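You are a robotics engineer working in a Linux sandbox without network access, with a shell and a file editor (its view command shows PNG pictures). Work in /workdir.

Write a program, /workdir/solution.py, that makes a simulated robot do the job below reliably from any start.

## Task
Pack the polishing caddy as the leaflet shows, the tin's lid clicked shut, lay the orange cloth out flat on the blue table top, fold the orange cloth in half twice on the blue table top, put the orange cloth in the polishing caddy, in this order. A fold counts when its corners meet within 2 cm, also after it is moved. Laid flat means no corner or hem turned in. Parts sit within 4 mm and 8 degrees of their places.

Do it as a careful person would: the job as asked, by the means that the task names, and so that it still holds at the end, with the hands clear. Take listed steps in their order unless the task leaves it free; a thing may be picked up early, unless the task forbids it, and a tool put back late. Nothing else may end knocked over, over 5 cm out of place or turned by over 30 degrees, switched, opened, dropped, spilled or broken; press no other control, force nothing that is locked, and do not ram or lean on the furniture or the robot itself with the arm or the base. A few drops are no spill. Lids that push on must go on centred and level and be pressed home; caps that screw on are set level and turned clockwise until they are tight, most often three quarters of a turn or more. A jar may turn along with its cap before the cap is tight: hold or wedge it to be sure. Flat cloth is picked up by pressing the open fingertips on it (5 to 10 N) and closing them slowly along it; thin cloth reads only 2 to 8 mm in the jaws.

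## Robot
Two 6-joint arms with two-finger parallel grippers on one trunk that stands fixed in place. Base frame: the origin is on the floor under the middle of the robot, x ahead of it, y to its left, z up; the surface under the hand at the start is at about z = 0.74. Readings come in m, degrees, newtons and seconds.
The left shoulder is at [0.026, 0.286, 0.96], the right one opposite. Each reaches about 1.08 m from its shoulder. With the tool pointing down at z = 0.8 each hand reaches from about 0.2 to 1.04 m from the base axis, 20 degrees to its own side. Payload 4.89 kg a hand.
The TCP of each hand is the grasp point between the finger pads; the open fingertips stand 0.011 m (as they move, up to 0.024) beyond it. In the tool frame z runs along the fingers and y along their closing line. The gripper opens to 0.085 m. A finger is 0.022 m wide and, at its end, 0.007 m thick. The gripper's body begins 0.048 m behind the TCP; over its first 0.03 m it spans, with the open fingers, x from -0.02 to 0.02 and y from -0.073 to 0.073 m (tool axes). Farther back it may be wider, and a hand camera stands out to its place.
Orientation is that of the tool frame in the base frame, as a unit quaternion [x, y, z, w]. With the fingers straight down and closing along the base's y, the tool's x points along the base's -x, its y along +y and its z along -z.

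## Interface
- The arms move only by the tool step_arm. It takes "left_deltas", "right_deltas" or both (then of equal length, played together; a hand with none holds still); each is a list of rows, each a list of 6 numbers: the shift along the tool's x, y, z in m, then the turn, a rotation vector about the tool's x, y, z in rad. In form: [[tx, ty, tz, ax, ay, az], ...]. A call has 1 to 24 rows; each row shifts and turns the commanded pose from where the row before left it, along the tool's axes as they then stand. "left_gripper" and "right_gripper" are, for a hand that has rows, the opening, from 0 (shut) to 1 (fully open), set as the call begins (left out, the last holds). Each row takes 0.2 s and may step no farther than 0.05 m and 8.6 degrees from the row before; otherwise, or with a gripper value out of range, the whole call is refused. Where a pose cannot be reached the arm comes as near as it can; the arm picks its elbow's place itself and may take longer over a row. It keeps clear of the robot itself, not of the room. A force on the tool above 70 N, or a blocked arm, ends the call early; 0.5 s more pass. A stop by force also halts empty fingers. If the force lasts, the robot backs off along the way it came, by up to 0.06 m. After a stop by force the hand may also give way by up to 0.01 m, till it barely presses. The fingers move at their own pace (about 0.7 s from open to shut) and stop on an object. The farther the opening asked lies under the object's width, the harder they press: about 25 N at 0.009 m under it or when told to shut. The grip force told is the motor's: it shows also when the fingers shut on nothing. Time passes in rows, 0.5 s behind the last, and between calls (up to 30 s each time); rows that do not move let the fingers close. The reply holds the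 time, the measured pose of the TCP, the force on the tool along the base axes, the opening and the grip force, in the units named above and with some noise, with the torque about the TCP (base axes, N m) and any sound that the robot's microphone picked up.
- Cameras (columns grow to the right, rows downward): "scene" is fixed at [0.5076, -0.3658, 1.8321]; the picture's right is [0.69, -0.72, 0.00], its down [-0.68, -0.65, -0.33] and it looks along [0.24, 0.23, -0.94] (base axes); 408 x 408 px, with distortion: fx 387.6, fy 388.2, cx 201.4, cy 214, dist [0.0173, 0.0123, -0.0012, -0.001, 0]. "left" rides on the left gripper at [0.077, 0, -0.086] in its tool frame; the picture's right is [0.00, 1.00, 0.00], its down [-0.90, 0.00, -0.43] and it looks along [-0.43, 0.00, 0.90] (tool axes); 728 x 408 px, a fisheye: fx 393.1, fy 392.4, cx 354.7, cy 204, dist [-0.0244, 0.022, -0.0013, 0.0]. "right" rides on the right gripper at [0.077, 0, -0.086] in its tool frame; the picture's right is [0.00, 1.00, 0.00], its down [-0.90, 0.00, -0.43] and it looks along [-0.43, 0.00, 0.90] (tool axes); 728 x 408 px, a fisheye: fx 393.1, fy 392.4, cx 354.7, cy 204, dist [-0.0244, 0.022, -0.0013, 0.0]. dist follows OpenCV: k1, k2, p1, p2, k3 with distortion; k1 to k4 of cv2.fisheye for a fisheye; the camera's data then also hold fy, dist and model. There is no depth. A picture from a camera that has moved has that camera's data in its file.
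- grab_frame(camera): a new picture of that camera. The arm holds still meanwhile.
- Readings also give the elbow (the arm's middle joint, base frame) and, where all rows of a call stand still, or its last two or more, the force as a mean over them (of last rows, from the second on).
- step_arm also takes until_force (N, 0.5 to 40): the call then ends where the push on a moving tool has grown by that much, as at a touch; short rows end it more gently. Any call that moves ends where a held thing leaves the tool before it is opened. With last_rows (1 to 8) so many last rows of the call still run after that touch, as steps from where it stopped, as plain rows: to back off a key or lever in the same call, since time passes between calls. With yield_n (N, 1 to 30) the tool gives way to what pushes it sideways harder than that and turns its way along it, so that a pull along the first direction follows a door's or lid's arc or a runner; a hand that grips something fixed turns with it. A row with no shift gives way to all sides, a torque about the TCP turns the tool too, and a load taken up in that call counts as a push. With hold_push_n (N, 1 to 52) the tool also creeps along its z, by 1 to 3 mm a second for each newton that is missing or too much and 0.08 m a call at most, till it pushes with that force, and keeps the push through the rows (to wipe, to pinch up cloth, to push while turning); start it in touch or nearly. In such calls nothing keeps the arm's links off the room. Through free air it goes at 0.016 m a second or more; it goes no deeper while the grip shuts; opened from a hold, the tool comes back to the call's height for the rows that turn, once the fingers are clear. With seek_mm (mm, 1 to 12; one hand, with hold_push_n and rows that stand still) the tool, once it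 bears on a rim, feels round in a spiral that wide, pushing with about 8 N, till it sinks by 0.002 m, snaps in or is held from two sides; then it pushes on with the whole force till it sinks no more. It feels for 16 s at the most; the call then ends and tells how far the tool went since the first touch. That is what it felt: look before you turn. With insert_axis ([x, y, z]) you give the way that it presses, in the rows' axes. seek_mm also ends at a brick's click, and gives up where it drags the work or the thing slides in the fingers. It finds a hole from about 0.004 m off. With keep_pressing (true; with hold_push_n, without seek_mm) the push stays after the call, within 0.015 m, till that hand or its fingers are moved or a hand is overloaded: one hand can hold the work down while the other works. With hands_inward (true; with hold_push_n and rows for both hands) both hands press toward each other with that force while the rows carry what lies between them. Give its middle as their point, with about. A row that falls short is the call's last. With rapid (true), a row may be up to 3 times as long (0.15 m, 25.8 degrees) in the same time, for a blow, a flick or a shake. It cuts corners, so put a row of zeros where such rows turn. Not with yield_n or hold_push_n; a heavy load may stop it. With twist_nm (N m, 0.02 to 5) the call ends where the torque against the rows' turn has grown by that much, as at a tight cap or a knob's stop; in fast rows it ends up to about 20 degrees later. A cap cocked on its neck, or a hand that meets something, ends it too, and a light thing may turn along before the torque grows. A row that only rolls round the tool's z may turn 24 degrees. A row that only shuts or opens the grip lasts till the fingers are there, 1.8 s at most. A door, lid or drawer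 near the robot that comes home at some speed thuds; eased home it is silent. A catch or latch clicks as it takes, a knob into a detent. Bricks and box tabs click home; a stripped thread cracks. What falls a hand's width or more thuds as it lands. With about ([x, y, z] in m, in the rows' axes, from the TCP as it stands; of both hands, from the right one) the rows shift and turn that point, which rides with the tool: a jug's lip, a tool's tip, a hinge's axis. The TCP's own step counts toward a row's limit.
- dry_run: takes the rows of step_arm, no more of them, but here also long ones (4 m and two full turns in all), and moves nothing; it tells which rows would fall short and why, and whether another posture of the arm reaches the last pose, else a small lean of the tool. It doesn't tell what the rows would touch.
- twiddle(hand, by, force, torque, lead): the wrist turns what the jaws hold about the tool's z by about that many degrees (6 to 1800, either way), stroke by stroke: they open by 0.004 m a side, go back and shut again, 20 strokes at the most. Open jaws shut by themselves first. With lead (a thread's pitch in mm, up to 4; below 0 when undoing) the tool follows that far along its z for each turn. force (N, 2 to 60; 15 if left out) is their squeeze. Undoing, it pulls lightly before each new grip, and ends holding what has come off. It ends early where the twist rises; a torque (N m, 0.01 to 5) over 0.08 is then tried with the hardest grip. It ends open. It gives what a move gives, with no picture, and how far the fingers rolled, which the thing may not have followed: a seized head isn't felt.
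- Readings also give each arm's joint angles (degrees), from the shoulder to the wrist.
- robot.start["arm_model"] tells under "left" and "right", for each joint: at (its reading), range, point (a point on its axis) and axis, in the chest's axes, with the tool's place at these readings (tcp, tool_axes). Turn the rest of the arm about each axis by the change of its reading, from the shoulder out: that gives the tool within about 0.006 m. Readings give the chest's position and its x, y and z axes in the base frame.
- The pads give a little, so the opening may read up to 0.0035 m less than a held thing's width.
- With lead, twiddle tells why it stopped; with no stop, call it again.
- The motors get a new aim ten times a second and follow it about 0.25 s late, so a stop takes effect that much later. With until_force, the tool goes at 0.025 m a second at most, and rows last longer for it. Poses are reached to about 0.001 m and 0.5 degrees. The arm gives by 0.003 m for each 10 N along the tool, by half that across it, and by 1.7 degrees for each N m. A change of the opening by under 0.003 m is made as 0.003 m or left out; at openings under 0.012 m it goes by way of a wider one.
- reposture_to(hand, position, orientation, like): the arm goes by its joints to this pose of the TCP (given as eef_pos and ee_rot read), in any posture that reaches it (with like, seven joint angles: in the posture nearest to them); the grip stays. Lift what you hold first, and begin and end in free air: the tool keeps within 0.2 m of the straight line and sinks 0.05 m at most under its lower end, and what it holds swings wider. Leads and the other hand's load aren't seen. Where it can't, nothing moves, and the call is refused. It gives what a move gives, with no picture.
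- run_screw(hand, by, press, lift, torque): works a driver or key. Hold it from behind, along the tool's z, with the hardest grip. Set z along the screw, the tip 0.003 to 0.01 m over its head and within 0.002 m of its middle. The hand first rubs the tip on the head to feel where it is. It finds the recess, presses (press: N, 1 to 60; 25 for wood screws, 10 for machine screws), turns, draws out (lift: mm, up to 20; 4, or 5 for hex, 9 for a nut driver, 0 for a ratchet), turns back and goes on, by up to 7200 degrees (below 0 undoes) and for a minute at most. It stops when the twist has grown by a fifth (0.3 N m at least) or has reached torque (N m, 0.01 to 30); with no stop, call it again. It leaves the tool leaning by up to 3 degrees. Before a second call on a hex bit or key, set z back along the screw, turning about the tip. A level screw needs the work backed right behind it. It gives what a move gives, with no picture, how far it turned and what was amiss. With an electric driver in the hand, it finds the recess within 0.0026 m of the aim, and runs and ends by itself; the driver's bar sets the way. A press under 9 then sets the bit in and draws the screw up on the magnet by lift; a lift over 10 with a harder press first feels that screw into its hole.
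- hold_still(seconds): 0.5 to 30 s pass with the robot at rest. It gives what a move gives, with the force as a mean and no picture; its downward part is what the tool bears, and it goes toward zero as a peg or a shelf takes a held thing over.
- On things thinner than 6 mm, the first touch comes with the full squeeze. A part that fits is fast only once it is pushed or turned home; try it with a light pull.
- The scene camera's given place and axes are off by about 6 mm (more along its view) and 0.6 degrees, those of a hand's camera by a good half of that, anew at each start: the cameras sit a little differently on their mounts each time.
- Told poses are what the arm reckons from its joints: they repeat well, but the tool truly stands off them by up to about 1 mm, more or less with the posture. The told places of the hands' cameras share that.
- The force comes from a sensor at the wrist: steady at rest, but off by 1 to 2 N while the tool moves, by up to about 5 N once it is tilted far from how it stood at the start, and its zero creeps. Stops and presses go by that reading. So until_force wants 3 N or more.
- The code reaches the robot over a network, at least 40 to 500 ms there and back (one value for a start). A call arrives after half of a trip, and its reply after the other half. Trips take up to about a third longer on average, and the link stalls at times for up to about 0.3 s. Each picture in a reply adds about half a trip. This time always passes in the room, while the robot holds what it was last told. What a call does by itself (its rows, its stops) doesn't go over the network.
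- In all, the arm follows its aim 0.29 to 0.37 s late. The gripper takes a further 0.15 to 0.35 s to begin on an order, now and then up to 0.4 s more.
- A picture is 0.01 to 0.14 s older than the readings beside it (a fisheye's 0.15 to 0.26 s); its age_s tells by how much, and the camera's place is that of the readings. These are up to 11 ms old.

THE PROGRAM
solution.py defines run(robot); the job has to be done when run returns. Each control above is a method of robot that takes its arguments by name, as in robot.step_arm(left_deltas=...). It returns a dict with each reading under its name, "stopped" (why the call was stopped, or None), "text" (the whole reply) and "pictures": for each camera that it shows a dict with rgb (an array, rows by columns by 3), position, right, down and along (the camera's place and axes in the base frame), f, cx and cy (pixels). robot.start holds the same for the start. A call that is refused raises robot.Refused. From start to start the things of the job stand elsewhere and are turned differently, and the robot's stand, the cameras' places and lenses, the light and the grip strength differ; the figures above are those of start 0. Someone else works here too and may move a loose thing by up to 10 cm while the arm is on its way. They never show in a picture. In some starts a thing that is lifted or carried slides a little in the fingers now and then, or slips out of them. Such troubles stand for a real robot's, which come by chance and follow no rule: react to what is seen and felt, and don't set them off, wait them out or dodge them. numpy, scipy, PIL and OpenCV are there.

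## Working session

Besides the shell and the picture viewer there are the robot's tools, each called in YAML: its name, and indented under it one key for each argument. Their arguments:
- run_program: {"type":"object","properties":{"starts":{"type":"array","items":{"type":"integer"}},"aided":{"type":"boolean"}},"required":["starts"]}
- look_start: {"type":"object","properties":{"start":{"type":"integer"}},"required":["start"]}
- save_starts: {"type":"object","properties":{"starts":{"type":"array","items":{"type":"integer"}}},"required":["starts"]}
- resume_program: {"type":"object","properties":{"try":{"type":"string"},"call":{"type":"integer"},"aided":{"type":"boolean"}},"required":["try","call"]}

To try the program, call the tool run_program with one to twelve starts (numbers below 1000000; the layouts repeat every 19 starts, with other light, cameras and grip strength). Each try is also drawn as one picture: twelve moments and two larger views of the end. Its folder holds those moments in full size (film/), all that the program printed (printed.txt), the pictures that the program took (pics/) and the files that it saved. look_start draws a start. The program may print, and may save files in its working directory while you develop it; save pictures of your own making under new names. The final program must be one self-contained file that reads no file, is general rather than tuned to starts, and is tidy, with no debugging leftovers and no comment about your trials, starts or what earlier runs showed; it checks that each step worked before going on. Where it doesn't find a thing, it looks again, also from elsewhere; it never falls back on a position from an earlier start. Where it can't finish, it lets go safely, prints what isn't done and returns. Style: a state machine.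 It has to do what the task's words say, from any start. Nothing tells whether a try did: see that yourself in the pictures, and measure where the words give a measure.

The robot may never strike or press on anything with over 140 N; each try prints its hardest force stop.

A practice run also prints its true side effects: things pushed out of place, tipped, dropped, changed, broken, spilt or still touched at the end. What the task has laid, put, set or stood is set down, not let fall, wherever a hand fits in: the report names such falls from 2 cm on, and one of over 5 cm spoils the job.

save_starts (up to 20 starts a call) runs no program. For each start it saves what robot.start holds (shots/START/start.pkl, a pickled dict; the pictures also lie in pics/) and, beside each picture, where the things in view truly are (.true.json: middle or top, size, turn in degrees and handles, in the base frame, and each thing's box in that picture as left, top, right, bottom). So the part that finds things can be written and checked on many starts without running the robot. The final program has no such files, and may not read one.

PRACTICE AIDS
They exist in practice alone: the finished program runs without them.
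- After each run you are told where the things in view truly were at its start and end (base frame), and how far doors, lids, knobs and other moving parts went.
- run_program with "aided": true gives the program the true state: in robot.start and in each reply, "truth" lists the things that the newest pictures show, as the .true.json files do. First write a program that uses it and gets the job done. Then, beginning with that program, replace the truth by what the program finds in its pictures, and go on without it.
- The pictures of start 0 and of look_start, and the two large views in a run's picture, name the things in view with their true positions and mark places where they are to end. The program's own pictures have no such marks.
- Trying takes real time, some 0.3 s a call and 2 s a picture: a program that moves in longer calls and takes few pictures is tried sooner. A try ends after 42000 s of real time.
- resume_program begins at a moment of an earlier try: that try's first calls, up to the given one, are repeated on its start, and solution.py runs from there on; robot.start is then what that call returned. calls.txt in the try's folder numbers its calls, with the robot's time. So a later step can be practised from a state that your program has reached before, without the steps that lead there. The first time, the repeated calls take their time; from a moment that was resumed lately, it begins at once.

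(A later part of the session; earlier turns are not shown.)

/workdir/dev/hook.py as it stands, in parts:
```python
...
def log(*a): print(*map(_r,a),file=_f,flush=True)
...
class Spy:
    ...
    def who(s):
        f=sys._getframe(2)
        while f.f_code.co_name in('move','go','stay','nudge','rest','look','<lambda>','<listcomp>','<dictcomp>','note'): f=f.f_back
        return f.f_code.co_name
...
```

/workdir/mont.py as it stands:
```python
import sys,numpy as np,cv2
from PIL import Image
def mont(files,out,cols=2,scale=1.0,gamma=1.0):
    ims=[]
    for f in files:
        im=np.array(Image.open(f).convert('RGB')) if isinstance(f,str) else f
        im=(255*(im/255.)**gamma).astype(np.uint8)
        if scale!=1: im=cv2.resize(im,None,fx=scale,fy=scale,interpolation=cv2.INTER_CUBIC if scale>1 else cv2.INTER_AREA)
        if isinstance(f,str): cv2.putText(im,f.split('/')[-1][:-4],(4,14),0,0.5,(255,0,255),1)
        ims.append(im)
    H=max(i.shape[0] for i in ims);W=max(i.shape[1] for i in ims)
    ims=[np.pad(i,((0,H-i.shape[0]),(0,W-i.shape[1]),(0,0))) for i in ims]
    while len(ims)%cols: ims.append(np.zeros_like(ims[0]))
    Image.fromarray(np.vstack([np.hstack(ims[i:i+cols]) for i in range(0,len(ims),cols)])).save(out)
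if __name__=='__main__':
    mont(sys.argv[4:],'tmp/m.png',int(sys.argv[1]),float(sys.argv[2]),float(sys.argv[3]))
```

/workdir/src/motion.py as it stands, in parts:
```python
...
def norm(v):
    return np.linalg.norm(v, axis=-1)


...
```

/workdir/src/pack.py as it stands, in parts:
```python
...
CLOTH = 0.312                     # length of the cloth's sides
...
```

```bash
cd /workdir; cat > an6.py <<'EOF'
import sys,re,ast,glob,numpy as np
run=sys.argv[1]; S=sys.argv[2:] or sorted((re.search(r'start(\d+)',f)[1] for f in glob.glob(f'runs/{run}_start*')),key=int)
for s in S:
    L=open(f'runs/{run}_start{s}/log.txt').read().split('\n'); st=None; out=[]; pics=0
    for l in L:
        if l.startswith('=='): st=l.split()[1]; pics=0
        if ' pic ' in l: pics+=1
        if l.startswith('   seen'): seen=np.array(ast.literal_eval(l[8:l.index(' area')])); edge=float(l.split('edge ')[1].split()[0])*1000
        if l.startswith('   err'): err=np.array(ast.literal_eval(l[7:]))
        if l.startswith('   CLOTH') and st not in('survey','recover'):
            C=np.array(ast.literal_eval(l[13:l.index(' open')])); gap=l.split()[-1]; f=lambda v:','.join('%d'%round(x) for x in v)
            if st in('inspect_cloth','spread'): out.append(f'{st[:6]}/{pics} maxerr {abs(err).max():.0f}')
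            if st=='fold_once': out.append(f'f1/{pics} B-A {f((C[1]-C[0])[:2])} C-D {f((C[2]-C[3])[:2])}')
            if st=='pull_strip':
                o=np.argsort(seen[:,0]); n=o[:2][np.argsort(seen[o[:2],1])]; fa=o[2:][np.argsort(seen[o[2:],1])]
                out.append(f'pull/{pics} errN {f(err[n[0]])} {f(err[n[1]])} errF {f(err[fa[0]])} {f(err[fa[1]])} over {edge-C[:2,0].mean():.0f}')
            if st in('fold_again','swing_packet','check_all'):
                k=np.argmin(np.linalg.norm(seen-C[3,:2],axis=1))
                out.append(f'{st[:6]}/{pics} [{gap}] '+' '.join(f((c-C[3])[:2]) for c in C[:3])+(f' seen-D {f(seen[k]-C[3,:2])}' if st=='swing_packet' else ''))
    if out: print(s,' | '.join(out))
EOF
python3 an6.py 022; grep -h "edge" runs/022_start*/log.txt | awk '{for(i=1;i<=NF;i++) if($i=="edge") print $(i+1)}' | uniq | tr '\n' ' '
```

```text
20 inspec/1 maxerr 9 | spread/1 maxerr 4 | f1/1 B-A 2,-1 C-D 3,-9 | pull/1 errN 0,2 -1,6 errF 0,2 4,3 over 19 | fold_a/1 [18] 10,-8 18,-5 3,-9 | swing_/1 [17] -11,-6 -10,-14 -9,1 seen-D -9,-12 | check_/3 [145] -122,58 -134,57 -123,53
21 inspec/1 maxerr 9 | spread/1 maxerr 4 | f1/1 B-A 0,2 C-D 2,-8 | pull/1 errN 1,0 -1,6 errF 1,2 -2,6 over 21 | fold_a/1 [23] 1,1 3,0 1,-9 | swing_/1 [11] -1,-4 -2,-10 -8,0 seen-D 0,-10 | check_/3 [197] -186,-63 -187,-56 -35,-5
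22 inspec/1 maxerr 8 | spread/1 maxerr 5 | f1/1 B-A -1,0 C-D 3,-8 | pull/1 errN 5,-1 -2,4 errF -3,-1 2,6 over 18 | fold_a/1 [11] 3,-4 4,-6 2,-8 | swing_/1 [8] -4,-2 -6,-3 -8,-1 seen-D -8,2 | check_/1 [12] -7,9 -7,4 -8,1
24 inspec/1 maxerr 8 | spread/1 maxerr 3 | f1/1 B-A 1,-1 C-D 2,-8 | pull/1 errN 2,1 1,6 errF 1,-4 3,4 over 20 | fold_a/1 [17] 12,-7 16,-8 2,-7 | swing_/1 [18] -10,-11 -12,-13 -7,0 seen-D -12,-10 | check_/3 [143] -105,90 -106,96 -32,-8
25 inspec/1 maxerr 8 | spread/1 maxerr 6 | f1/1 B-A -2,1 C-D 2,-8 | pull/1 errN 7,-1 -2,2 errF -3,0 2,4 over 21 | fold_a/1 [9] 5,0 7,-2 1,-8 | swing_/1 [9] 0,-5 -3,-7 -7,0 seen-D -2,-6 | check_/1 [10] -7,0 -10,3 -1,5
26 inspec/1 maxerr 7 | spread/1 maxerr 4 | f1/1 B-A 0,-1 C-D 2,-9 | pull/1 errN 5,0 0,4 errF -1,0 1,4 over 19 | fold_a/1 [16] 14,-2 16,-3 2,-9 | swing_/1 [15] -5,-12 -5,-14 -8,0 seen-D -6,-11 | check_/1 [17] -4,3 -4,8 3,-8
27 inspec/1 maxerr 8 | spread/1 maxerr 6 | f1/1 B-A 2,-2 C-D 2,-7 | pull/1 errN 8,0 -4,7 errF -2,2 2,4 over 20 | fold_a/1 [23] 13,-3 23,-5 3,-8 | swing_/1 [22] -7,-11 -11,-19 -8,0 seen-D -11,-14 | check_/3 [133] -111,51 -122,54 -103,48
29 inspec/1 maxerr 8 | spread/1 maxerr 5 | f1/1 B-A -1,1 C-D 1,-7 | pull/1 errN 5,-2 -3,1 errF -1,0 2,3 over 20 | fold_a/1 [7] 2,-1 3,-4 1,-7 | swing_/1 [7] -1,-2 -4,-3 -7,0 seen-D -7,1 | check_/1 [9] -8,-2 -6,1 0,0
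30 inspec/1 maxerr 8 | spread/1 maxerr 6 | f1/1 B-A 1,0 C-D 2,-6 | pull/1 errN 4,0 -2,6 errF -3,2 1,1 over 20 | fold_a/1 [6] -1,-3 -1,-4 2,-6 | swing_/1 [6] -3,2 -4,2 -6,-1 seen-D -7,2 | check_/1 [6] -4,-1 -2,0 1,1
0.5101 0.4601 0.3137 0.3578 0.3101 0.3604 0.3103 0.5082 0.51 0.3601 0.4597 0.51 
```

```bash
cd /workdir; awk '/== fold_again/{f=1} /== swing/{f=0} f' runs/022_start27/log.txt | cut -c1-200; awk '/== fold_again/{f=1} /== swing/{f=0} f' runs/022_start30/log.txt | grep "^  c" | cut -c1-200
```

```text
== fold_again  call 221
   . margin 0.0147
#222 t342.4 step_arm 23 {'right_gripper': 0.78, 'left_gripper': 0.78} l [0.4878, 0.3067, 0.9294] F[1.0, 0.5, -2.6] w0.0664 r [0.4876, 0.1027, 0.9308] F[-2.9, -2.9, 0.6] w0.0664
  c own [[490, 126, 729], [489, 124, 735], [802, 119, 744], [799, 127, 742]] open 0.5 top 0.756 gap 313
#223 t344.7 step_arm 8 {} l [0.4874, 0.3069, 0.754] F[0.9, 0.4, -2.5] w0.0664 r [0.4886, 0.1027, 0.7546] F[-2.9, -2.5, 0.5] w0.0664
  c own [[490, 126, 729], [489, 124, 735], [802, 119, 744], [799, 127, 742]] open 0.5 top 0.756 gap 313
#224 t346.2 step_arm 4 {} l [0.4923, 0.2619, 0.7545] F[0.5, 0.2, -3.0] w0.0664 r [0.4933, 0.1476, 0.7556] F[-2.3, -2.8, 0.3] w0.0664
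  c own [[490, 131, 729], [489, 126, 734], [802, 119, 744], [799, 127, 742]] open 0.5 top 0.756 gap 313
#225 t347.7 step_arm 4 {} l [0.4927, 0.2623, 0.7848] F[1.0, 0.6, -3.0] w0.0664 r [0.4935, 0.1475, 0.7858] F[-2.0, -2.3, -0.4] w0.0664
  c own [[489, 132, 760], [491, 130, 765], [802, 119, 744], [799, 127, 742]] open 0.51 top 0.765 gap 313
#226 t349.1 step_arm 1 {'right_gripper': 0.49, 'left_gripper': 0.49} l [0.4915, 0.2731, 0.7783] F[0.7, 0.3, -2.5] w0.0424 r [0.4925, 0.1371, 0.7793] F[-1.8, -2.5, 0.0] w0.0424
  c own [[489, 144, 759], [492, 140, 771], [802, 119, 744], [799, 127, 742]] open 0.5 top 0.771 gap 314
#227 t350.6 step_arm 1 {'right_gripper': 0.31, 'left_gripper': 0.31} l [0.4914, 0.2786, 0.7724] F[0.5, 0.8, -3.2] w0.0264 r [0.4919, 0.1307, 0.7744] F[-2.0, -3.6, 0.6] w0.0264
  c own [[488, 142, 760], [492, 139, 770], [802, 119, 744], [799, 127, 742]] open 0.5 top 0.77 gap 315
#228 t352.1 step_arm 1 {'right_gripper': 0.15, 'left_gripper': 0.15} l [0.4906, 0.2825, 0.7672] F[1.6, -0.1, -2.3] w0.0131 r [0.4908, 0.1263, 0.7688] F[-1.8, -2.9, 0.8] w0.0131
  c own [[488, 141, 760], [491, 137, 769], [802, 119, 744], [799, 127, 742]] open 0.5 top 0.769 gap 315
#229 t353.6 step_arm 1 {'right_gripper': 0.0, 'left_gripper': 0.0} l [0.4909, 0.286, 0.763] F[0.9, 0.3, -2.3] w0.0019 r [0.4909, 0.1235, 0.7645] F[-2.5, -2.8, 0.4] w0.0024
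  c own [[487, 137, 756], [490, 131, 761], [802, 119, 744], [799, 127, 742]] open 0.51 top 0.761 gap 315
#230 t354.7 step_arm 2 {} l [0.4909, 0.286, 0.763] F[0.9, 0.5, -2.3] w0.0019 r [0.4909, 0.1235, 0.7646] F[-2.4, -2.7, 0.6] w0.0024
  c own [[487, 137, 756], [490, 131, 761], [802, 119, 744], [799, 127, 742]] open 0.51 top 0.761 gap 315
#231 t360.2 step_arm 24 {} l [0.8033, 0.2846, 0.7705] F[0.5, 0.6, -1.8] w0.0019 r [0.7975, 0.124, 0.7724] F[-1.1, -3.0, 0.2] w0.0024
  c own [[803, 137, 764], [795, 131, 768], [802, 119, 742], [799, 127, 741]] open 0.25 top 0.769 gap 29
#232 t361.9 step_arm 2 {'left_gripper': 0.21, 'right_gripper': 0.21} l [0.8031, 0.2793, 0.7772] F[0.1, 0.8, -3.5] w0.0179 r [0.7965, 0.1293, 0.7788] F[-1.6, -2.9, 0.1] w0.0184
  c own [[802, 134, 775], [792, 131, 772], [801, 119, 742], [799, 126, 741]] open 0.25 top 0.775 gap 36
#233 t363.4 step_arm 4 {} l [0.8069, 0.3211, 0.7767] F[0.6, 0.2, -2.5] w0.0179 r [0.801, 0.0883, 0.7783] F[-1.3, -1.8, 0.2] w0.0184
  c own [[812, 124, 744], [822, 122, 741], [802, 119, 742], [799, 127, 741]] open 0.27 top 0.763 gap 23
#234 t365.3 step_arm 2 {} l [0.8068, 0.3211, 0.8664] F[0.5, 0.1, -2.8] w0.0179 r [0.8006, 0.0883, 0.868] F[-1.9, -3.2, -0.6] w0.0184
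  c own [[812, 124, 744], [822, 122, 741], [802, 119, 742], [799, 127, 741]] open 0.27 top 0.763 gap 23
#235 t366.5 step_arm 2 {} r [0.8006, 0.0882, 0.9309] F[-2.1, -2.1, 0.0] w0.0184
  c own [[812, 124, 744], [822, 122, 741], [802, 119, 742], [799, 127, 741]] open 0.27 top 0.763 gap 23
#236 t370.0 step_arm 13 {'right_gripper': 1.0} r [0.4989, -0.4491, 0.9983] F[0.6, 0.6, 0.7] w0.0851
  c own [[812, 124, 744], [822, 122, 741], [802, 119, 742], [799, 127, 741]] open 0.27 top 0.763 gap 23
#237 t371.1 step_arm 2 {} l [0.807, 0.3209, 0.9304] F[1.2, 0.0, -3.0] w0.0179
  c own [[812, 124, 744], [822, 122, 741], [802, 119, 742], [799, 127, 741]] open 0.27 top 0.763 gap 23
#238 t374.4 step_arm 13 {'left_gripper': 1.0} l [0.729, 0.1644, 0.994] F[0.4, 0.5, -0.4] w0.0851
  c own [[812, 124, 744], [822, 122, 741], [802, 119, 742], [799, 127, 741]] open 0.27 top 0.763 gap 23
#240 pic p41_fold_again_l
   caddy [0.7952, -0.2628, 0.6047] err [-0.8, 0.2] -0.3953
   seen [[661, 119], [821, 127], [811, 284], [658, 283]] area 0.0263 edge 0.51 shape 2
   err [[-0.5, 2.0], [-1.0, 4.5], [-2.5, 5.0], [-4.5, 5.5]]
   CLOTH own [[812, 124, 744], [822, 122, 741], [802, 119, 742], [799, 127, 741]] open 0.27 top 0.763 gap 23
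   -> swing_packet cpu 0.3
  c own [[491, 126, 731], [490, 126, 737], [804, 123, 743], [801, 129, 741]] open 0.52 top 0.757 gap 314
  c own [[491, 126, 731], [490, 126, 737], [804, 123, 743], [801, 129, 741]] open 0.52 top 0.757 gap 314
  c own [[491, 127, 731], [490, 127, 737], [804, 123, 743], [801, 129, 741]] open 0.52 top 0.757 gap 314
  c own [[491, 131, 761], [492, 130, 763], [804, 123, 743], [801, 129, 741]] open 0.52 top 0.763 gap 313
  c own [[491, 131, 762], [492, 131, 763], [804, 123, 743], [801, 129, 741]] open 0.52 top 0.763 gap 313
  c own [[490, 134, 760], [491, 133, 763], [804, 123, 743], [801, 129, 741]] open 0.52 top 0.763 gap 314
  c own [[490, 133, 760], [491, 132, 763], [804, 123, 743], [801, 129, 741]] open 0.52 top 0.763 gap 314
  c own [[489, 132, 758], [491, 131, 760], [804, 123, 743], [801, 129, 741]] open 0.52 top 0.76 gap 315
  c own [[490, 132, 758], [491, 131, 760], [804, 123, 743], [801, 129, 741]] open 0.52 top 0.76 gap 314
  c own [[799, 133, 764], [792, 130, 765], [803, 122, 743], [801, 128, 741]] open 0.26 top 0.766 gap 25
  c own [[796, 132, 770], [792, 130, 768], [803, 122, 743], [801, 128, 741]] open 0.26 top 0.77 gap 29
  c own [[800, 125, 746], [800, 124, 744], [803, 122, 742], [801, 128, 741]] open 0.26 top 0.763 gap 6
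  c own [[800, 125, 746], [800, 124, 744], [803, 122, 742], [801, 128, 741]] open 0.26 top 0.763 gap 6
  c own [[800, 125, 746], [800, 124, 744], [803, 122, 742], [801, 128, 741]] open 0.26 top 0.763 gap 6
  c own [[800, 125, 746], [800, 124, 744], [803, 122, 742], [801, 128, 741]] open 0.26 top 0.763 gap 6
  c own [[800, 125, 746], [800, 124, 744], [803, 122, 742], [801, 128, 741]] open 0.26 top 0.763 gap 6
  c own [[800, 125, 746], [800, 124, 744], [803, 122, 742], [801, 128, 741]] open 0.26 top 0.763 gap 6
```

```bash
cd /workdir; for s in 20 21 22 24 25 26 27 29 30; do echo "# $s"; awk '/== fold_again/{f=1} /== swing/{f=0} f' runs/022_start$s/log.txt | grep -E "^  c|   seen|margin" | awk '/margin/{printf "m%s ",$3; next} /seen/{print; next} {n++; if(n==1||n==4||n==8||n==10||n==12) printf "%s%s%s%s%s%s t%s| ",$3,$4,$5,$6,$7,$8,$18}' | cut -c1-330; done; python3 mont.py 3 0.6 1 $(for s in 20 21 22 24 25 26 27 29 30; do ls runs/022_start$s/p*_fold_again_l.png; done)
```

```text
# 20
m0.0213 [[441,147,735],[441,146,746], t0.756| [[443,153,763],[445,150,765], t0.765| [[440,155,757],[443,151,761], t0.761| [[752,155,762],[743,150,765], t0.774| [[764,143,747],[772,146,741], t0.774|    seen [[616, 138], [772, 150], [764, 306], [614, 300]] area 0.0259 edge 0.4601 shape 2
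# 21
m0.0146 [[293,242,745],[293,244,746], t0.756| [[295,247,759],[295,249,761], t0.761| [[294,249,756],[294,247,758], t0.758| [[592,256,761],[587,252,763], t0.776| [[607,249,764],[609,248,756], t0.774|    seen [[604, 239], [617, 401], [467, 415], [457, 241]] area 0.0259 edge 0.3137 shape 2
# 22
m0.0178 [[341,201,731],[339,201,735], t0.756| [[340,206,759],[339,206,761], t0.761| [[338,208,756],[338,205,758], t0.758| [[651,205,763],[645,201,764], t0.768| [[654,198,751],[655,196,744], t0.765|    seen [[652, 194], [664, 355], [511, 367], [499, 199]] area 0.0257 edge 0.3578 shape 2
# 24
m0.0179 [[341,193,732],[340,193,736], t0.756| [[343,200,764],[343,199,767], t0.767| [[342,201,759],[343,198,762], t0.762| [[645,198,764],[637,195,766], t0.766| [[668,191,751],[672,190,741], t0.765|    seen [[671, 192], [663, 352], [513, 349], [515, 186]] area 0.0257 edge 0.3604 shape 2
# 25
m0.0142 [[291,250,731],[288,250,735], t0.756| [[293,256,763],[291,256,768], t0.768| [[291,260,760],[289,256,764], t0.764| [[603,256,766],[599,252,769], t0.769| [[607,251,745],[609,249,743], t0.765|    seen [[456, 242], [608, 248], [614, 404], [459, 413]] area 0.0262 edge 0.3103 shape 2
# 26
m0.0243 [[490,128,730],[488,128,735], t0.756| [[491,135,763],[491,134,766], t0.766| [[490,135,760],[491,132,763], t0.763| [[796,133,768],[790,129,769], t0.777| [[814,129,745],[816,128,741], t0.778|    seen [[662, 120], [815, 130], [813, 285], [669, 294]] area 0.0255 edge 0.5082 shape 2
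# 27
m0.0147 [[490,126,729],[489,124,735], t0.756| [[489,132,760],[491,130,765], t0.765| [[487,137,756],[490,131,761], t0.761| [[803,137,764],[795,131,768], t0.769| [[812,124,744],[822,122,741], t0.763|    seen [[661, 119], [821, 127], [811, 284], [658, 283]] area 0.0263 edge 0.51 shape 2
# 29
m0.0413 [[442,125,731],[438,126,734], t0.756| [[440,129,760],[439,130,762], t0.762| [[438,134,754],[437,131,758], t0.758| [[751,134,761],[746,130,763], t0.766| [[753,127,745],[754,124,743], t0.765|    seen [[598, 124], [750, 121], [762, 283], [607, 292]] area 0.0263 edge 0.4597 shape 2
# 30
m0.0243 [[491,126,731],[490,126,737], t0.757| [[491,131,761],[492,130,763], t0.763| [[489,132,758],[491,131,760], t0.76| [[799,133,764],[792,130,765], t0.766| [[800,125,746],[800,124,744], t0.763|    seen [[800, 124], [813, 283], [657, 295], [647, 126]] area 0.0265 edge 0.51 shape 2
```

View /workdir/tmp/m.png

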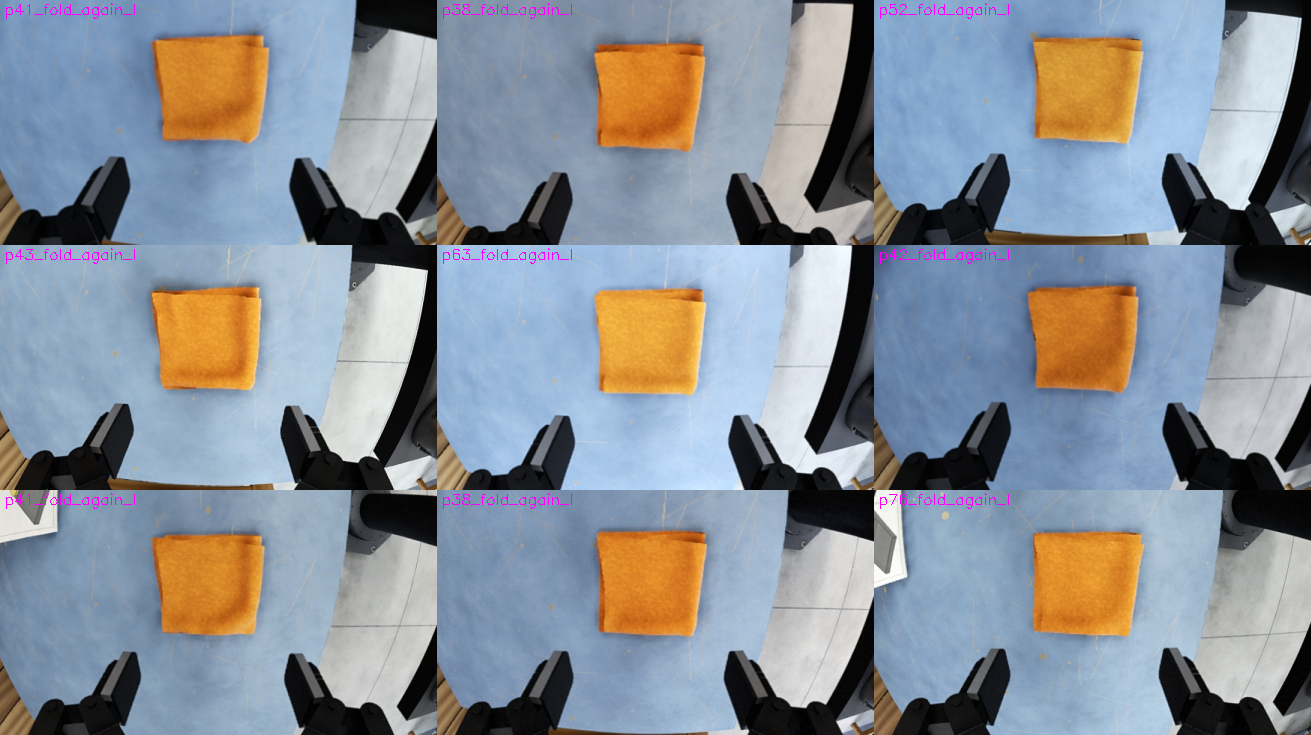

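```bash
cd /workdir; sed -i "s/'<dictcomp>','note')/'<dictcomp>','note','step_arm','hold_still')/" dev/hook.py; for s in 20 21 24 27 22 25 26 29 30; do echo -n "$s: "; awk '/== take_packet/{f=1} /== carry/{f=0} f' runs/022_start$s/log.txt | grep "^#" | tail -3 | grep -o "w0\.[0-9]*" | tr '\n' ' '; echo; done; for s in 19 28; do echo "### $s"; awk '/== insert wax tin lid/{f=1} /== survey/{if(f)exit} f' runs/022_start$s/log.txt | cut -c1-215; done
```

```text
20: w0.0032 w0.0032 w0.0032 
21: w0.0024 w0.0024 w0.0024 
24: w0.0024 w0.0024 w0.0024 
27: w0.0032 w0.0032 w0.0032 
22: w0.0044 w0.0044 w0.0041 
25: w0.004 w0.004 w0.004 
26: w0.0048 w0.0048 w0.0044 
29: w0.0041 w0.0041 w0.0041 
30: w0.0045 w0.0045 w0.0045 
### 19
== insert wax tin lid call 55
#56 t82.3 step_arm 17 {} r [0.6466, -0.4616, 0.8389] F[1.1, 0.0, -0.1] w0.0556
#58 pic p16_insert_r
   . seen_grip [7.4, 0.5, 25.2] 33.4667
   . update_caddy True [0.7746, -0.4252, 72.6086]
#59 t84.7 step_arm 2 {} r [0.6486, -0.4608, 0.8089] F[0.8, -0.4, 0.3] w0.0556
#60 t86.3 step_arm 8 {'until_force': 4} r [0.649, -0.4608, 0.801] F[0.9, -0.5, -0.5] w0.0556 stopped in row 5 (right hand): the force on the tool changed by as much as was asked; the commanded pose now lies on the r
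   . lower 8.5
#61 t87.6 step_arm 3 {'hold_push_n': 10} r [0.6479, -0.4607, 0.794] F[-2.9, 2.2, 8.3] w0.0556
#62 t89.3 step_arm 1 {'right_gripper': 0.8} r [0.6479, -0.4609, 0.7934] F[0.8, -0.7, 0.2] w0.0684
#63 t90.6 step_arm 3 {} r [0.6491, -0.4611, 0.841] F[0.8, -0.9, -0.7] w0.0684
   caddy [0.7746, -0.4252, 72.6086] err [0.6, -0.2] -0.3914
    wax tin lid [0.655, -0.461, 0.776] tilt 0 err [0.2, 0.7, -0.4] off seat [2.4, 0.1, 2.0]
   -> check_seat cpu 0.3
== check_seat wax tin lid call 63
#65 pic p17_check_seat_r
   . update_caddy True [0.7749, -0.4248, 72.6431]
   . seated wax tin lid False
!! TROUBLE Trouble('the wax tin lid is not in its place')
   caddy [0.7749, -0.4248, 72.6431] err [0.9, 0.2] -0.3569
    wax tin lid [0.655, -0.461, 0.776] tilt 0 err [0.2, 0.7, -0.4] off seat [2.4, 0.1, 2.0]
== recover  call 65
#67 t93.9 step_arm 1 {'left_gripper': 1.0} l [0.4197, 0.5797, 0.9991] F[0.4, -0.2, -0.2] w0.0853
#68 t95.2 step_arm 1 {'right_gripper': 1.0} r [0.6491, -0.461, 0.8411] F[1.0, -0.7, -0.8] w0.0853
#69 t96.0 step_arm 1 {} l [0.4197, 0.5797, 0.9991] F[0.3, -0.5, -0.1] w0.0853
#70 t97.6 step_arm 4 {} r [0.6491, -0.4606, 0.9298] F[1.0, 0.1, -1.1] w0.0853
   caddy [0.7749, -0.4248, 72.6431] err [0.9, 0.2] -0.3569
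    wax tin lid [0.655, -0.461, 0.776] tilt 0 err [0.2, 0.7, -0.4] off seat 
   seen [[638, -268], [899, -22], [888, 75], [587, 29]] area 0.0612 edge 0.5101 shape None
   err [[1.6, 3.5], [4.6, 5.5], [-2.9, 0.0], [-0.4, -3.5]]
   CLOTH own [[587, 32, 741], [636, -272, 747], [706, 22, 742], [891, 75, 741]] open 0.64 top 0.763 gap 430
   -> survey cpu 0.0
### 28
== insert wax tin lid call 54
#55 t83.7 step_arm 24 {} r [0.6792, -0.5041, 0.8377] F[0.1, -0.2, 0.2] w0.0552
#56 t84.6 step_arm 1 {} r [0.6835, -0.543, 0.8395] F[-0.1, -0.7, -0.1] w0.0552
#58 pic p16_insert_r
   . seen_grip [5.8, 0.8, 26.1] 19.8517
   . update_caddy True [0.5997, -0.4446, -172.9434]
#59 t87.0 step_arm 2 {} r [0.6848, -0.5434, 0.8105] F[-0.3, -0.5, 0.0] w0.0552
#60 t88.5 step_arm 8 {'until_force': 4} r [0.6846, -0.5436, 0.8036] F[0.8, -0.4, -0.3] w0.0552 stopped in row 4 (right hand): the force on the tool changed by as much as was asked; the commanded pose now lies on the
   . lower 9.8
#61 t89.8 step_arm 3 {'hold_push_n': 10} r [0.6848, -0.5444, 0.801] F[-0.9, -0.9, 5.6] w0.0556
#62 t91.1 step_arm 3 {} r [0.6845, -0.5437, 0.8207] F[-0.7, -0.3, -0.3] w0.0556
#64 pic p17_insert_r
   . seen_grip [3.4, 1.3, 26.3] 13.7258
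   . update_caddy True [0.5993, -0.4442, -172.9172]
#65 t93.4 step_arm 1 {} r [0.6852, -0.5428, 0.8102] F[0.2, -0.5, -0.1] w0.0556
#66 t95.0 step_arm 8 {'until_force': 4} r [0.6852, -0.5423, 0.8016] F[-0.2, -0.9, 0.2] w0.0556 stopped in row 5 (right hand): the force on the tool changed by as much as was asked; the commanded pose now lies on the
   . lower 8.0
#67 t96.3 step_arm 3 {'hold_push_n': 10} r [0.6857, -0.5424, 0.8001] F[-0.1, -1.3, 6.3] w0.0556
#68 t97.6 step_arm 3 {} r [0.6852, -0.5419, 0.8198] F[0.1, 0.1, -1.1] w0.0556
#70 pic p18_insert_r
   . seen_grip [3.9, 2.3, 28.6] -12.207
   . update_caddy True [0.5995, -0.4444, -172.8974]
#71 t101.3 step_arm 4 {} r [0.6843, -0.5288, 0.81] F[0.6, 0.3, -0.1] w0.0556
#72 t103.2 step_arm 8 {'until_force': 4} r [0.6835, -0.5295, 0.7968] F[0.8, -0.5, 1.0] w0.0556 stopped in row 7 (right hand): the force on the tool changed by as much as was asked; the commanded pose now lies on the
   . lower 2.6
#73 t104.5 step_arm 1 {'right_gripper': 0.8} r [0.6835, -0.5294, 0.7968] F[0.7, 0.0, 0.3] w0.0684
#74 t105.8 step_arm 3 {} r [0.6838, -0.5297, 0.848] F[0.5, -0.2, -0.9] w0.0684
   caddy [0.5995, -0.4444, -172.8974] err [-0.5, 1.6] 0.1026
    wax tin lid [0.684, -0.536, 0.78] tilt 13 err [-2.8, -3.6, -3.4] off seat [1.7, 6.2, 6.0]
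   -> check_seat cpu 0.5
== check_seat wax tin lid call 74
#76 pic p19_check_seat_r
   . update_caddy True [0.5998, -0.4445, -172.9592]
   . seated wax tin lid False
!! TROUBLE Trouble('the wax tin lid is not in its place')
   caddy [0.5998, -0.4445, -172.9592] err [-0.2, 1.5] 0.0408
    wax tin lid [0.684, -0.536, 0.78] tilt 13 err [-2.8, -3.6, -3.4] off seat [1.7, 6.2, 6.0]
== recover  call 76
#78 t109.2 step_arm 1 {'left_gripper': 1.0} l [0.4204, 0.5801, 1.0004] F[-1.3, -0.6, 0.0] w0.0852
#79 t110.5 step_arm 1 {'right_gripper': 1.0} r [0.6837, -0.5295, 0.8477] F[0.5, 0.1, -1.1] w0.0852
#80 t111.4 step_arm 1 {} l [0.4204, 0.5801, 1.0004] F[-1.2, -0.4, 0.2] w0.0852
#81 t112.9 step_arm 4 {} r [0.6838, -0.5292, 0.93] F[0.1, 0.5, 0.1] w0.0852
   caddy [0.5998, -0.4445, -172.9592] err [-0.2, 1.5] 0.0408
    wax tin lid [0.684, -0.536, 0.78] tilt 13 err [-2.8, -3.6, -3.4] off seat 
   seen [[512, -169], [779, 72], [767, 171], [465, 129]] area 0.0603 edge 0.3601 shape None
   err [[0.6, 3.5], [6.6, 5.0], [-3.4, 0.0], [0.1, -2.0]]
   CLOTH own [[465, 131, 741], [511, -173, 747], [585, 119, 742], [770, 171, 741]] open 0.64 top 0.763 gap 430
   -> survey cpu 0.0
```

```bash
cd /workdir; for s in 19 20 21 22 24 25 26 27 28 29 30; do echo "# $s"; awk '/^== /{st=$2; nm=$3 $4 $5} /\. lower/{if(st=="insert") printf "%s ",$3} /heard/{printf "(%s:heard) ",st} /off seat \[/{if(st=="check_seat"){sub(/.*off seat /,""); print nm, $0}} /== press_lid/{printf "press "} /TROUBLE/{printf "!! "} /== inspect/{exit}' runs/022_start$s/log.txt | sed 's/bottle//; s/call//' | tr '\n' ';' | cut -c1-520; echo; done
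```

```text
# 19
0.8 waxtin [2.4, 1.1, 0.0];8.5 !! waxtinlid [2.4, 0.1, 2.0];!! !! !! !! !! !! !! !! !! !! 

# 20
0.0 waxtin [-0.1, -2.0, 0.0];1.7 waxtinlid [-0.1, -2.0, 2.0];press (press_lid:heard) waxtinlid [-0.1, -2.0, 1.0];-0.6 polish [0.2, -1.2, 0.0];2.3 tireshine [0.4, -0.7, 0.0];0.4 glasscleaner [0.0, -0.6, 0.0];

# 21
-0.1 waxtin [0.5, 0.6, 0.0];1.9 waxtinlid [0.5, -0.4, 2.0];press (press_lid:heard) waxtinlid [1.5, -0.4, 1.0];1.7 polish [3.2, 0.3, 0.0];0.7 tireshine [-0.3, -1.2, 0.0];-0.3 glasscleaner [0.9, 0.5, 0.0];

# 22
!! -0.7 waxtin [-0.0, 0.0, 0.0];9.4 0.8 waxtinlid [1.0, 0.0, 2.0];press (press_lid:heard) waxtinlid [1.0, 0.0, 1.0];0.1 polish [-0.1, -1.4, 0.0];-0.5 tireshine [0.4, -1.7, 0.0];16.0 4.0 glasscleaner [0.1, -0.6, 0.0];

# 24
-0.4 waxtin [-1.6, 1.1, 0.0];10.7 9.3 waxtinlid [0.4, 2.1, 2.0];press (press_lid:heard) waxtinlid [0.4, 1.1, 1.0];1.3 polish [0.5, 1.6, 0.0];18.9 17.2 18.6 3.5 tireshine [1.7, 0.8, 0.0];14.7 0.4 glasscleaner [0.5, -0.1, 0.0];

# 25
!! !! 16.9 1.1 waxtin [1.8, 0.5, 0.0];9.4 waxtinlid [2.8, -0.5, 2.0];press (press_lid:heard) waxtinlid [1.8, 0.5, 1.0];0.0 polish [2.0, 0.0, 0.0];-0.5 tireshine [-0.0, 0.1, 0.0];0.2 glasscleaner [0.8, 0.3, 0.0];

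# 26
0.3 waxtin [2.7, -0.6, 0.0];10.2 13.0 waxtinlid [0.7, -0.6, 2.0];press (press_lid:heard) waxtinlid [1.7, -0.6, 1.0];-1.0 polish [0.8, -0.5, 0.0];3.8 tireshine [1.5, 0.6, 0.0];0.9 glasscleaner [1.9, -1.9, 0.0];

# 27
0.9 waxtin [0.8, -0.3, 0.0];14.1 !! 2.3 waxtinlid [0.8, -0.3, 2.0];press (press_lid:heard) waxtinlid [0.8, -0.3, 1.0];1.4 polish [0.8, 0.7, 0.0];0.0 tireshine [-0.2, 0.8, 0.0];-0.0 glasscleaner [0.4, 0.0, 0.0];

# 28
-1.0 waxtin [0.7, 2.2, 0.0];9.8 8.0 2.6 !! waxtinlid [1.7, 6.2, 6.0];!! !! !! !! !! !! !! !! !! !! 

# 29
0.1 waxtin [0.4, 1.2, 0.0];9.2 waxtinlid [2.4, 0.2, 2.0];press (press_lid:heard) waxtinlid [1.4, 0.2, 1.0];0.1 polish [-1.0, 0.8, 0.0];-1.4 tireshine [-0.2, 1.1, 0.0];0.7 glasscleaner [-0.4, 0.9, 0.0];

# 30
1.0 waxtin [1.3, -0.4, 0.0];!! 9.9 waxtinlid [0.3, 0.6, 2.0];press (press_lid:heard) waxtinlid [1.3, 0.6, 1.0];-0.4 polish [0.6, -0.6, 0.0];8.5 8.6 22.9 8.7 8.7 8.6 24.6 8.7 7.8 8.3 8.1 8.3 8.3 8.6 7.5 tireshine [0.4, -0.1, 0.0];-0.2 glasscleaner [0.1, 0.2, 0.0];
```

```bash
cd /workdir && ls && wc -l src/*.py && cat src/motion.py
```

```text
__pycache__
an.py
an2.py
an3.py
an4.py
an5.py
an6.py
build.sh
dev
mk.py
mont.py
pics
runs
shots
show.sh
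solution.py
src
start0
sum.sh
tmp
tools_sheet.py
tools_tab.py
   32 src/cloth0.py
  147 src/finders.py
  363 src/folding.py
   82 src/job.py
  274 src/motion.py
   42 src/pack.py
  318 src/packing.py
  141 src/scene.py
  267 src/vision.py
 1666 total
"""Packs the polishing caddy, lays the cloth flat, folds it twice and lays it in the caddy's tray."""
import re
from collections import Counter, namedtuple
from copy import copy
from itertools import combinations, product

import cv2
import numpy as np
from scipy.optimize import least_squares
from scipy.spatial.transform import Rotation

X, Y, Z = np.eye(3)
HANDS = ("left", "right")
TABLE = 0.74                      # height of the table top
FULL = 0.085                      # widest opening of the jaws
TIP = 0.0245                      # how far the shut fingertips stand beyond the TCP
DOWN = np.diag([-1.0, 1.0, -1.0])


class Trouble(Exception):
    """A step did not work out."""


# ---------------------------------------------------------------- geometry
# A pose is [x, y, z, yaw, lean_x, lean_y]: the TCP, the roll about the fingers and how many
# degrees the fingers lean from straight down toward the base's x and y.

def norm(v):
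    return np.linalg.norm(v, axis=-1)


def unit(v):
    return np.asarray(v, float) / norm(v)


def at(v, z):
    return np.array([v[0], v[1], z], float)


def flat(v):
    return at(v, 0.0)


def heading(v):
    return np.degrees(np.arctan2(v[1], v[0]))


def toward(angle):
    return np.array([np.cos(np.radians(angle)), np.sin(np.radians(angle)), 0.0])


def wrap(angle, period=360.0):
    return (angle + period / 2) % period - period / 2


def spin(degrees):
    return cv2.Rodrigues(np.radians(np.asarray(degrees, float)))[0]


def turn(angle):
    return spin(Z * angle)


def tip_reach(opening):
    """How far the fingertips stand beyond the TCP at this opening."""
    return TIP - 0.057 * (0.9956 - np.sqrt(1 - (opening / 0.114 - 0.094) ** 2))


def axes(pose):
    return spin([pose[5], -pose[4], 0.0]) @ turn(pose[3]) @ DOWN


def pose_at(point, yaw=0.0, lean=(0.0, 0.0), back=0.0):
    """The pose whose TCP stands `back` behind the point."""
    pose = np.array([*point, yaw, lean[0], lean[1]], float)
    pose[:3] -= axes(pose)[:, 2] * back
    return pose


def pose_of(point, frame, near_yaw, back=0.0):
    """As pose_at, for tool axes given as a matrix."""
    side = np.hypot(*frame[:2, 2])
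    lean = frame[:2, 2] * np.degrees(np.arctan2(side, -frame[2, 2])) / max(side, 1e-9)
    yaw = heading((spin([-lean[1], lean[0], 0.0]) @ frame @ DOWN)[:, 0])
    return pose_at(point, near_yaw + wrap(yaw - near_yaw), lean, back)


def leaning(point, yaw, lean, back=0.0):
    """A pose that leans about the closing line of the fingers."""
    return pose_at(point, yaw, toward(yaw) * lean, back)


def lean_of(pose):
    return pose[4:] @ toward(pose[3])[:2]


def shifted(pose, by):
    return np.r_[pose[:3] + by, pose[3:]]


def raised(pose, z):
    """The pose, lifted to the height z if it is lower."""
    return shifted(pose, Z * max(0.0, z - pose[2]))


def placed(points, pose):
    """From tool axes to the base frame."""
    return pose[:3] + points @ axes(pose).T


def box_points(xs, ys, zs):
    return np.stack(np.meshgrid(xs, ys, zs), -1).reshape(-1, 3)


def hand_points(opening):
    """Points on the outside of the fingers, the gripper, its camera and the wrist, in tool axes."""
    half, tip = opening / 2, tip_reach(opening)
    side = np.vstack([box_points([-0.011, 0, 0.011], [half, half + 0.008], [tip, tip - 0.018]),
                      box_points([-0.014, 0.014], [half, half + 0.02], [tip - 0.038]),
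                      box_points([-0.02, 0, 0.02], [0.02, 0.035, 0.05 + half / 2], [-0.04, -0.07])])
    ring = np.array([toward(a) for a in range(0, 360, 30)])
    return np.vstack([side, side * [1, -1, 1],
                      box_points([0.058, 0.077, 0.096], [-0.018, 0.018], [-0.068, -0.1]),
                      box_points([-0.06], [-0.025, 0.025], [-0.08, -0.13]),
                      *[ring * r - Z * z for r, z in ((0.04, 0.078), (0.045, 0.13), (0.06, 0.19), (0.065, 0.26))]])


def clearance(points, posts):
    """Least gap between points and upright posts, given as rows of x, y, radius and top."""
    if not len(posts):
        return 1.0
    beside = norm(points[:, None, :2] - posts[:, :2]) - posts[:, 2]
    return np.maximum(beside, points[:, None, 2] - posts[:, 3]).min()


# ---------------------------------------------------------------- the arms

BOWL = np.array([-Z] + [toward(a) * r - Z * np.sqrt(1 - r * r) for a in range(0, 360, 60) for r in (0.7, 1.0)])


class Reach:
    """Tells from the arm's model whether it can take a pose, and where its wrist then is."""

    def __init__(self, start, hand):
        model = start["arm_model"][hand]
        p, normal = np.array(model["point"]), np.array(model["axis"][1])
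        span = lambda a, b: norm((a - b) - normal * ((a - b) @ normal))
        self.base = p[0] + start["chest position"]
        self.offset, self.forearm_offset = (p[5] - p[0]) @ normal, (p[4] - p[0]) @ normal
        self.length = span(p[3], p[1]) + span(p[4], p[3])
        self.link = span(at(p[6], p[5][2]), p[5])
        self.hand = p[5][2] - model["tcp"][2]

    def posture(self, pose):
        """The wrist seen from the shoulder, the heading of the arm's plane and the way of the wrist's link."""
        z = axes(pose)[:, 2]
        wrist = pose[:3] - self.hand * z - self.base
        plane = heading(wrist) - np.degrees(np.arcsin(np.clip(self.offset / np.hypot(*wrist[:2]), -1, 1)))
        return wrist, plane, unit(-z[2] * toward(plane) + (z @ toward(plane)) * Z)

    def spare_length(self, wrist, plane, link):
        end = wrist - self.link * link
        return self.length - np.hypot(end @ toward(plane), end[2])

    def spare(self, pose):
        """Length that the arm has to spare at this pose; below zero as well if the wrist cannot roll so far."""
        x, _, z = axes(pose).T
        wrist, plane, link = self.posture(pose)
        roll = np.degrees(np.arctan2(np.cross(link, x) @ z, -link @ x))
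        roll = pose[3] - plane + wrap(roll - pose[3] + plane)
        return min(self.spare_length(wrist, plane, link), (170 - abs(roll)) * 0.002, np.hypot(*wrist[:2]) - 0.22)

    def nearest(self, pose):
        """The pose, drawn toward the shoulder if it is too far out."""
        lack = max(0.0, 0.015 - self.spare_length(*self.posture(pose)))
        return shifted(pose, unit(flat(self.base - pose[:3])) * lack * 1.2)

    def wrist_points(self, pose):
        """Points on the underside of the wrist's housings, which hang low when the hand is slanted."""
        wrist, plane, link = self.posture(pose)
        side = toward(plane + 90) * (self.forearm_offset - self.offset)
        end = wrist + self.base - self.link * link
        middles = np.array([end + side * k for k in (0.9, 0.45, 0.0)] + [end + link * self.link * k for k in (0.6, 1.2)])
        return np.vstack([(middles[:, None] + 0.05 * BOWL).reshape(-1, 3), end + side + 0.07 * BOWL])


class Arms:
    """Moves the hands through poses in the base frame and keeps the newest readings."""

    def __init__(self, robot):
        self.robot, self.last = robot, robot.start
        self.reach = {h: Reach(robot.start, h) for h in HANDS}
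        self.aim = {h: np.zeros(6) for h in HANDS}
        self.aim = {h: self.measured(h) for h in HANDS}
        self.adrift = set()       # hands whose aim is only estimated, after a stop or a push
        self.clicked = False

    def take(self, reply):
        self.last = reply
        self.clicked |= bool(re.search("heard:.*(snap|click)", reply["text"]))

    def measured(self, hand):
        frame = Rotation.from_quat(self.last[hand + "_ee_rot"]).as_matrix()
        return pose_of(self.last[hand + "_eef_pos"], frame, self.aim[hand][3])

    def force(self, hand):
        return np.array(self.last[hand + "_ft_force"])

    def width(self, hand):
        return self.last[hand + "_width"]

    def path(self, waypoints, step, angle):
        now = {h: self.aim[h] for h in waypoints[0]}
        path = {h: [] for h in now}
        for goal in waypoints:
            count = max(max(norm((goal[h] - now[h])[:3]) / step, norm((goal[h] - now[h])[3:]) / angle) for h in now)
            for h in now:
                path[h] += list(np.linspace(now[h], goal[h], max(1, int(np.ceil(count - 1e-6))) + 1)[1:])
            now = goal
        return path

    def rows(self, hand, poses):
        return [[*map(float, axes(a).T @ (b - a)[:3]), *map(float, Rotation.from_matrix(axes(a).T @ axes(b)).as_rotvec())]
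                for a, b in zip([self.aim[hand]] + poses, poses)]

    def move(self, *waypoints, step=0.048, angle=8.0, grip=None, **options):
        """Goes through waypoints ({hand: pose}). Returns False if the robot stopped it on the way."""
        path = self.path(waypoints, step, angle)
        for first in range(0, len(next(iter(path.values()))), 24):
            part = {h: poses[first:first + 24] for h, poses in path.items()}
            orders = {h + "_deltas": self.rows(h, poses) for h, poses in part.items()}
            if grip is not None:
                orders.update({h + "_gripper": float(np.clip(grip / FULL, 0, 1)) for h in part})
            self.take(self.robot.step_arm(**orders, **options))
            short = "out of reach" in self.last["text"]
            for h, poses in part.items():
                self.keep_track(h, poses[-1], short or self.last["stopped"], "hold_push_n" in options)
            if short:
                raise Trouble("an arm could not reach a pose")
            if self.last["stopped"]:
                return False
        return True

    def keep_track(self, hand, goal, cut_short, pushed):
        """Works out where the hand is commanded to be: a stop or a push leaves that off the goal."""
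        self.aim[hand] = goal
        seen, give = self.measured(hand), 0.0003 * self.force(hand)
        loaded = norm(self.force(hand)) > 3
        if cut_short:
            turned = norm((seen - goal)[3:]) > 1.5
            self.aim[hand] = shifted(seen if turned else np.r_[seen[:3], goal[3:]], -give * loaded)
            self.adrift.add(hand)
        elif pushed:
            along = axes(seen)[:, 2]
            self.aim[hand] = shifted(goal, along * (((seen - goal)[:3] - give) @ along))
            self.adrift.add(hand)

    def rest(self):
        """Waits till the hands are at rest; those in free air then take their aim from where they stand."""
        self.take(self.robot.hold_still(seconds=0.5))
        for hand in [h for h in self.adrift if norm(self.force(h)) < 3]:
            self.aim[hand] = np.r_[self.measured(hand)[:3], self.aim[hand][3:]]
            self.adrift.remove(hand)

    def go(self, *waypoints, **options):
        """A move through free air, which nothing should stop."""
        if not self.move(*waypoints, **options):
            raise Trouble(self.last["stopped"])

    def stay(self, hands, rows=1, **options):
        return self.move(*[{h: self.aim[h] for h in hands}] * rows, **options)

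    def nudge(self, hands, by, **options):
        return self.move({h: shifted(self.aim[h], by) for h in hands}, **options)
```

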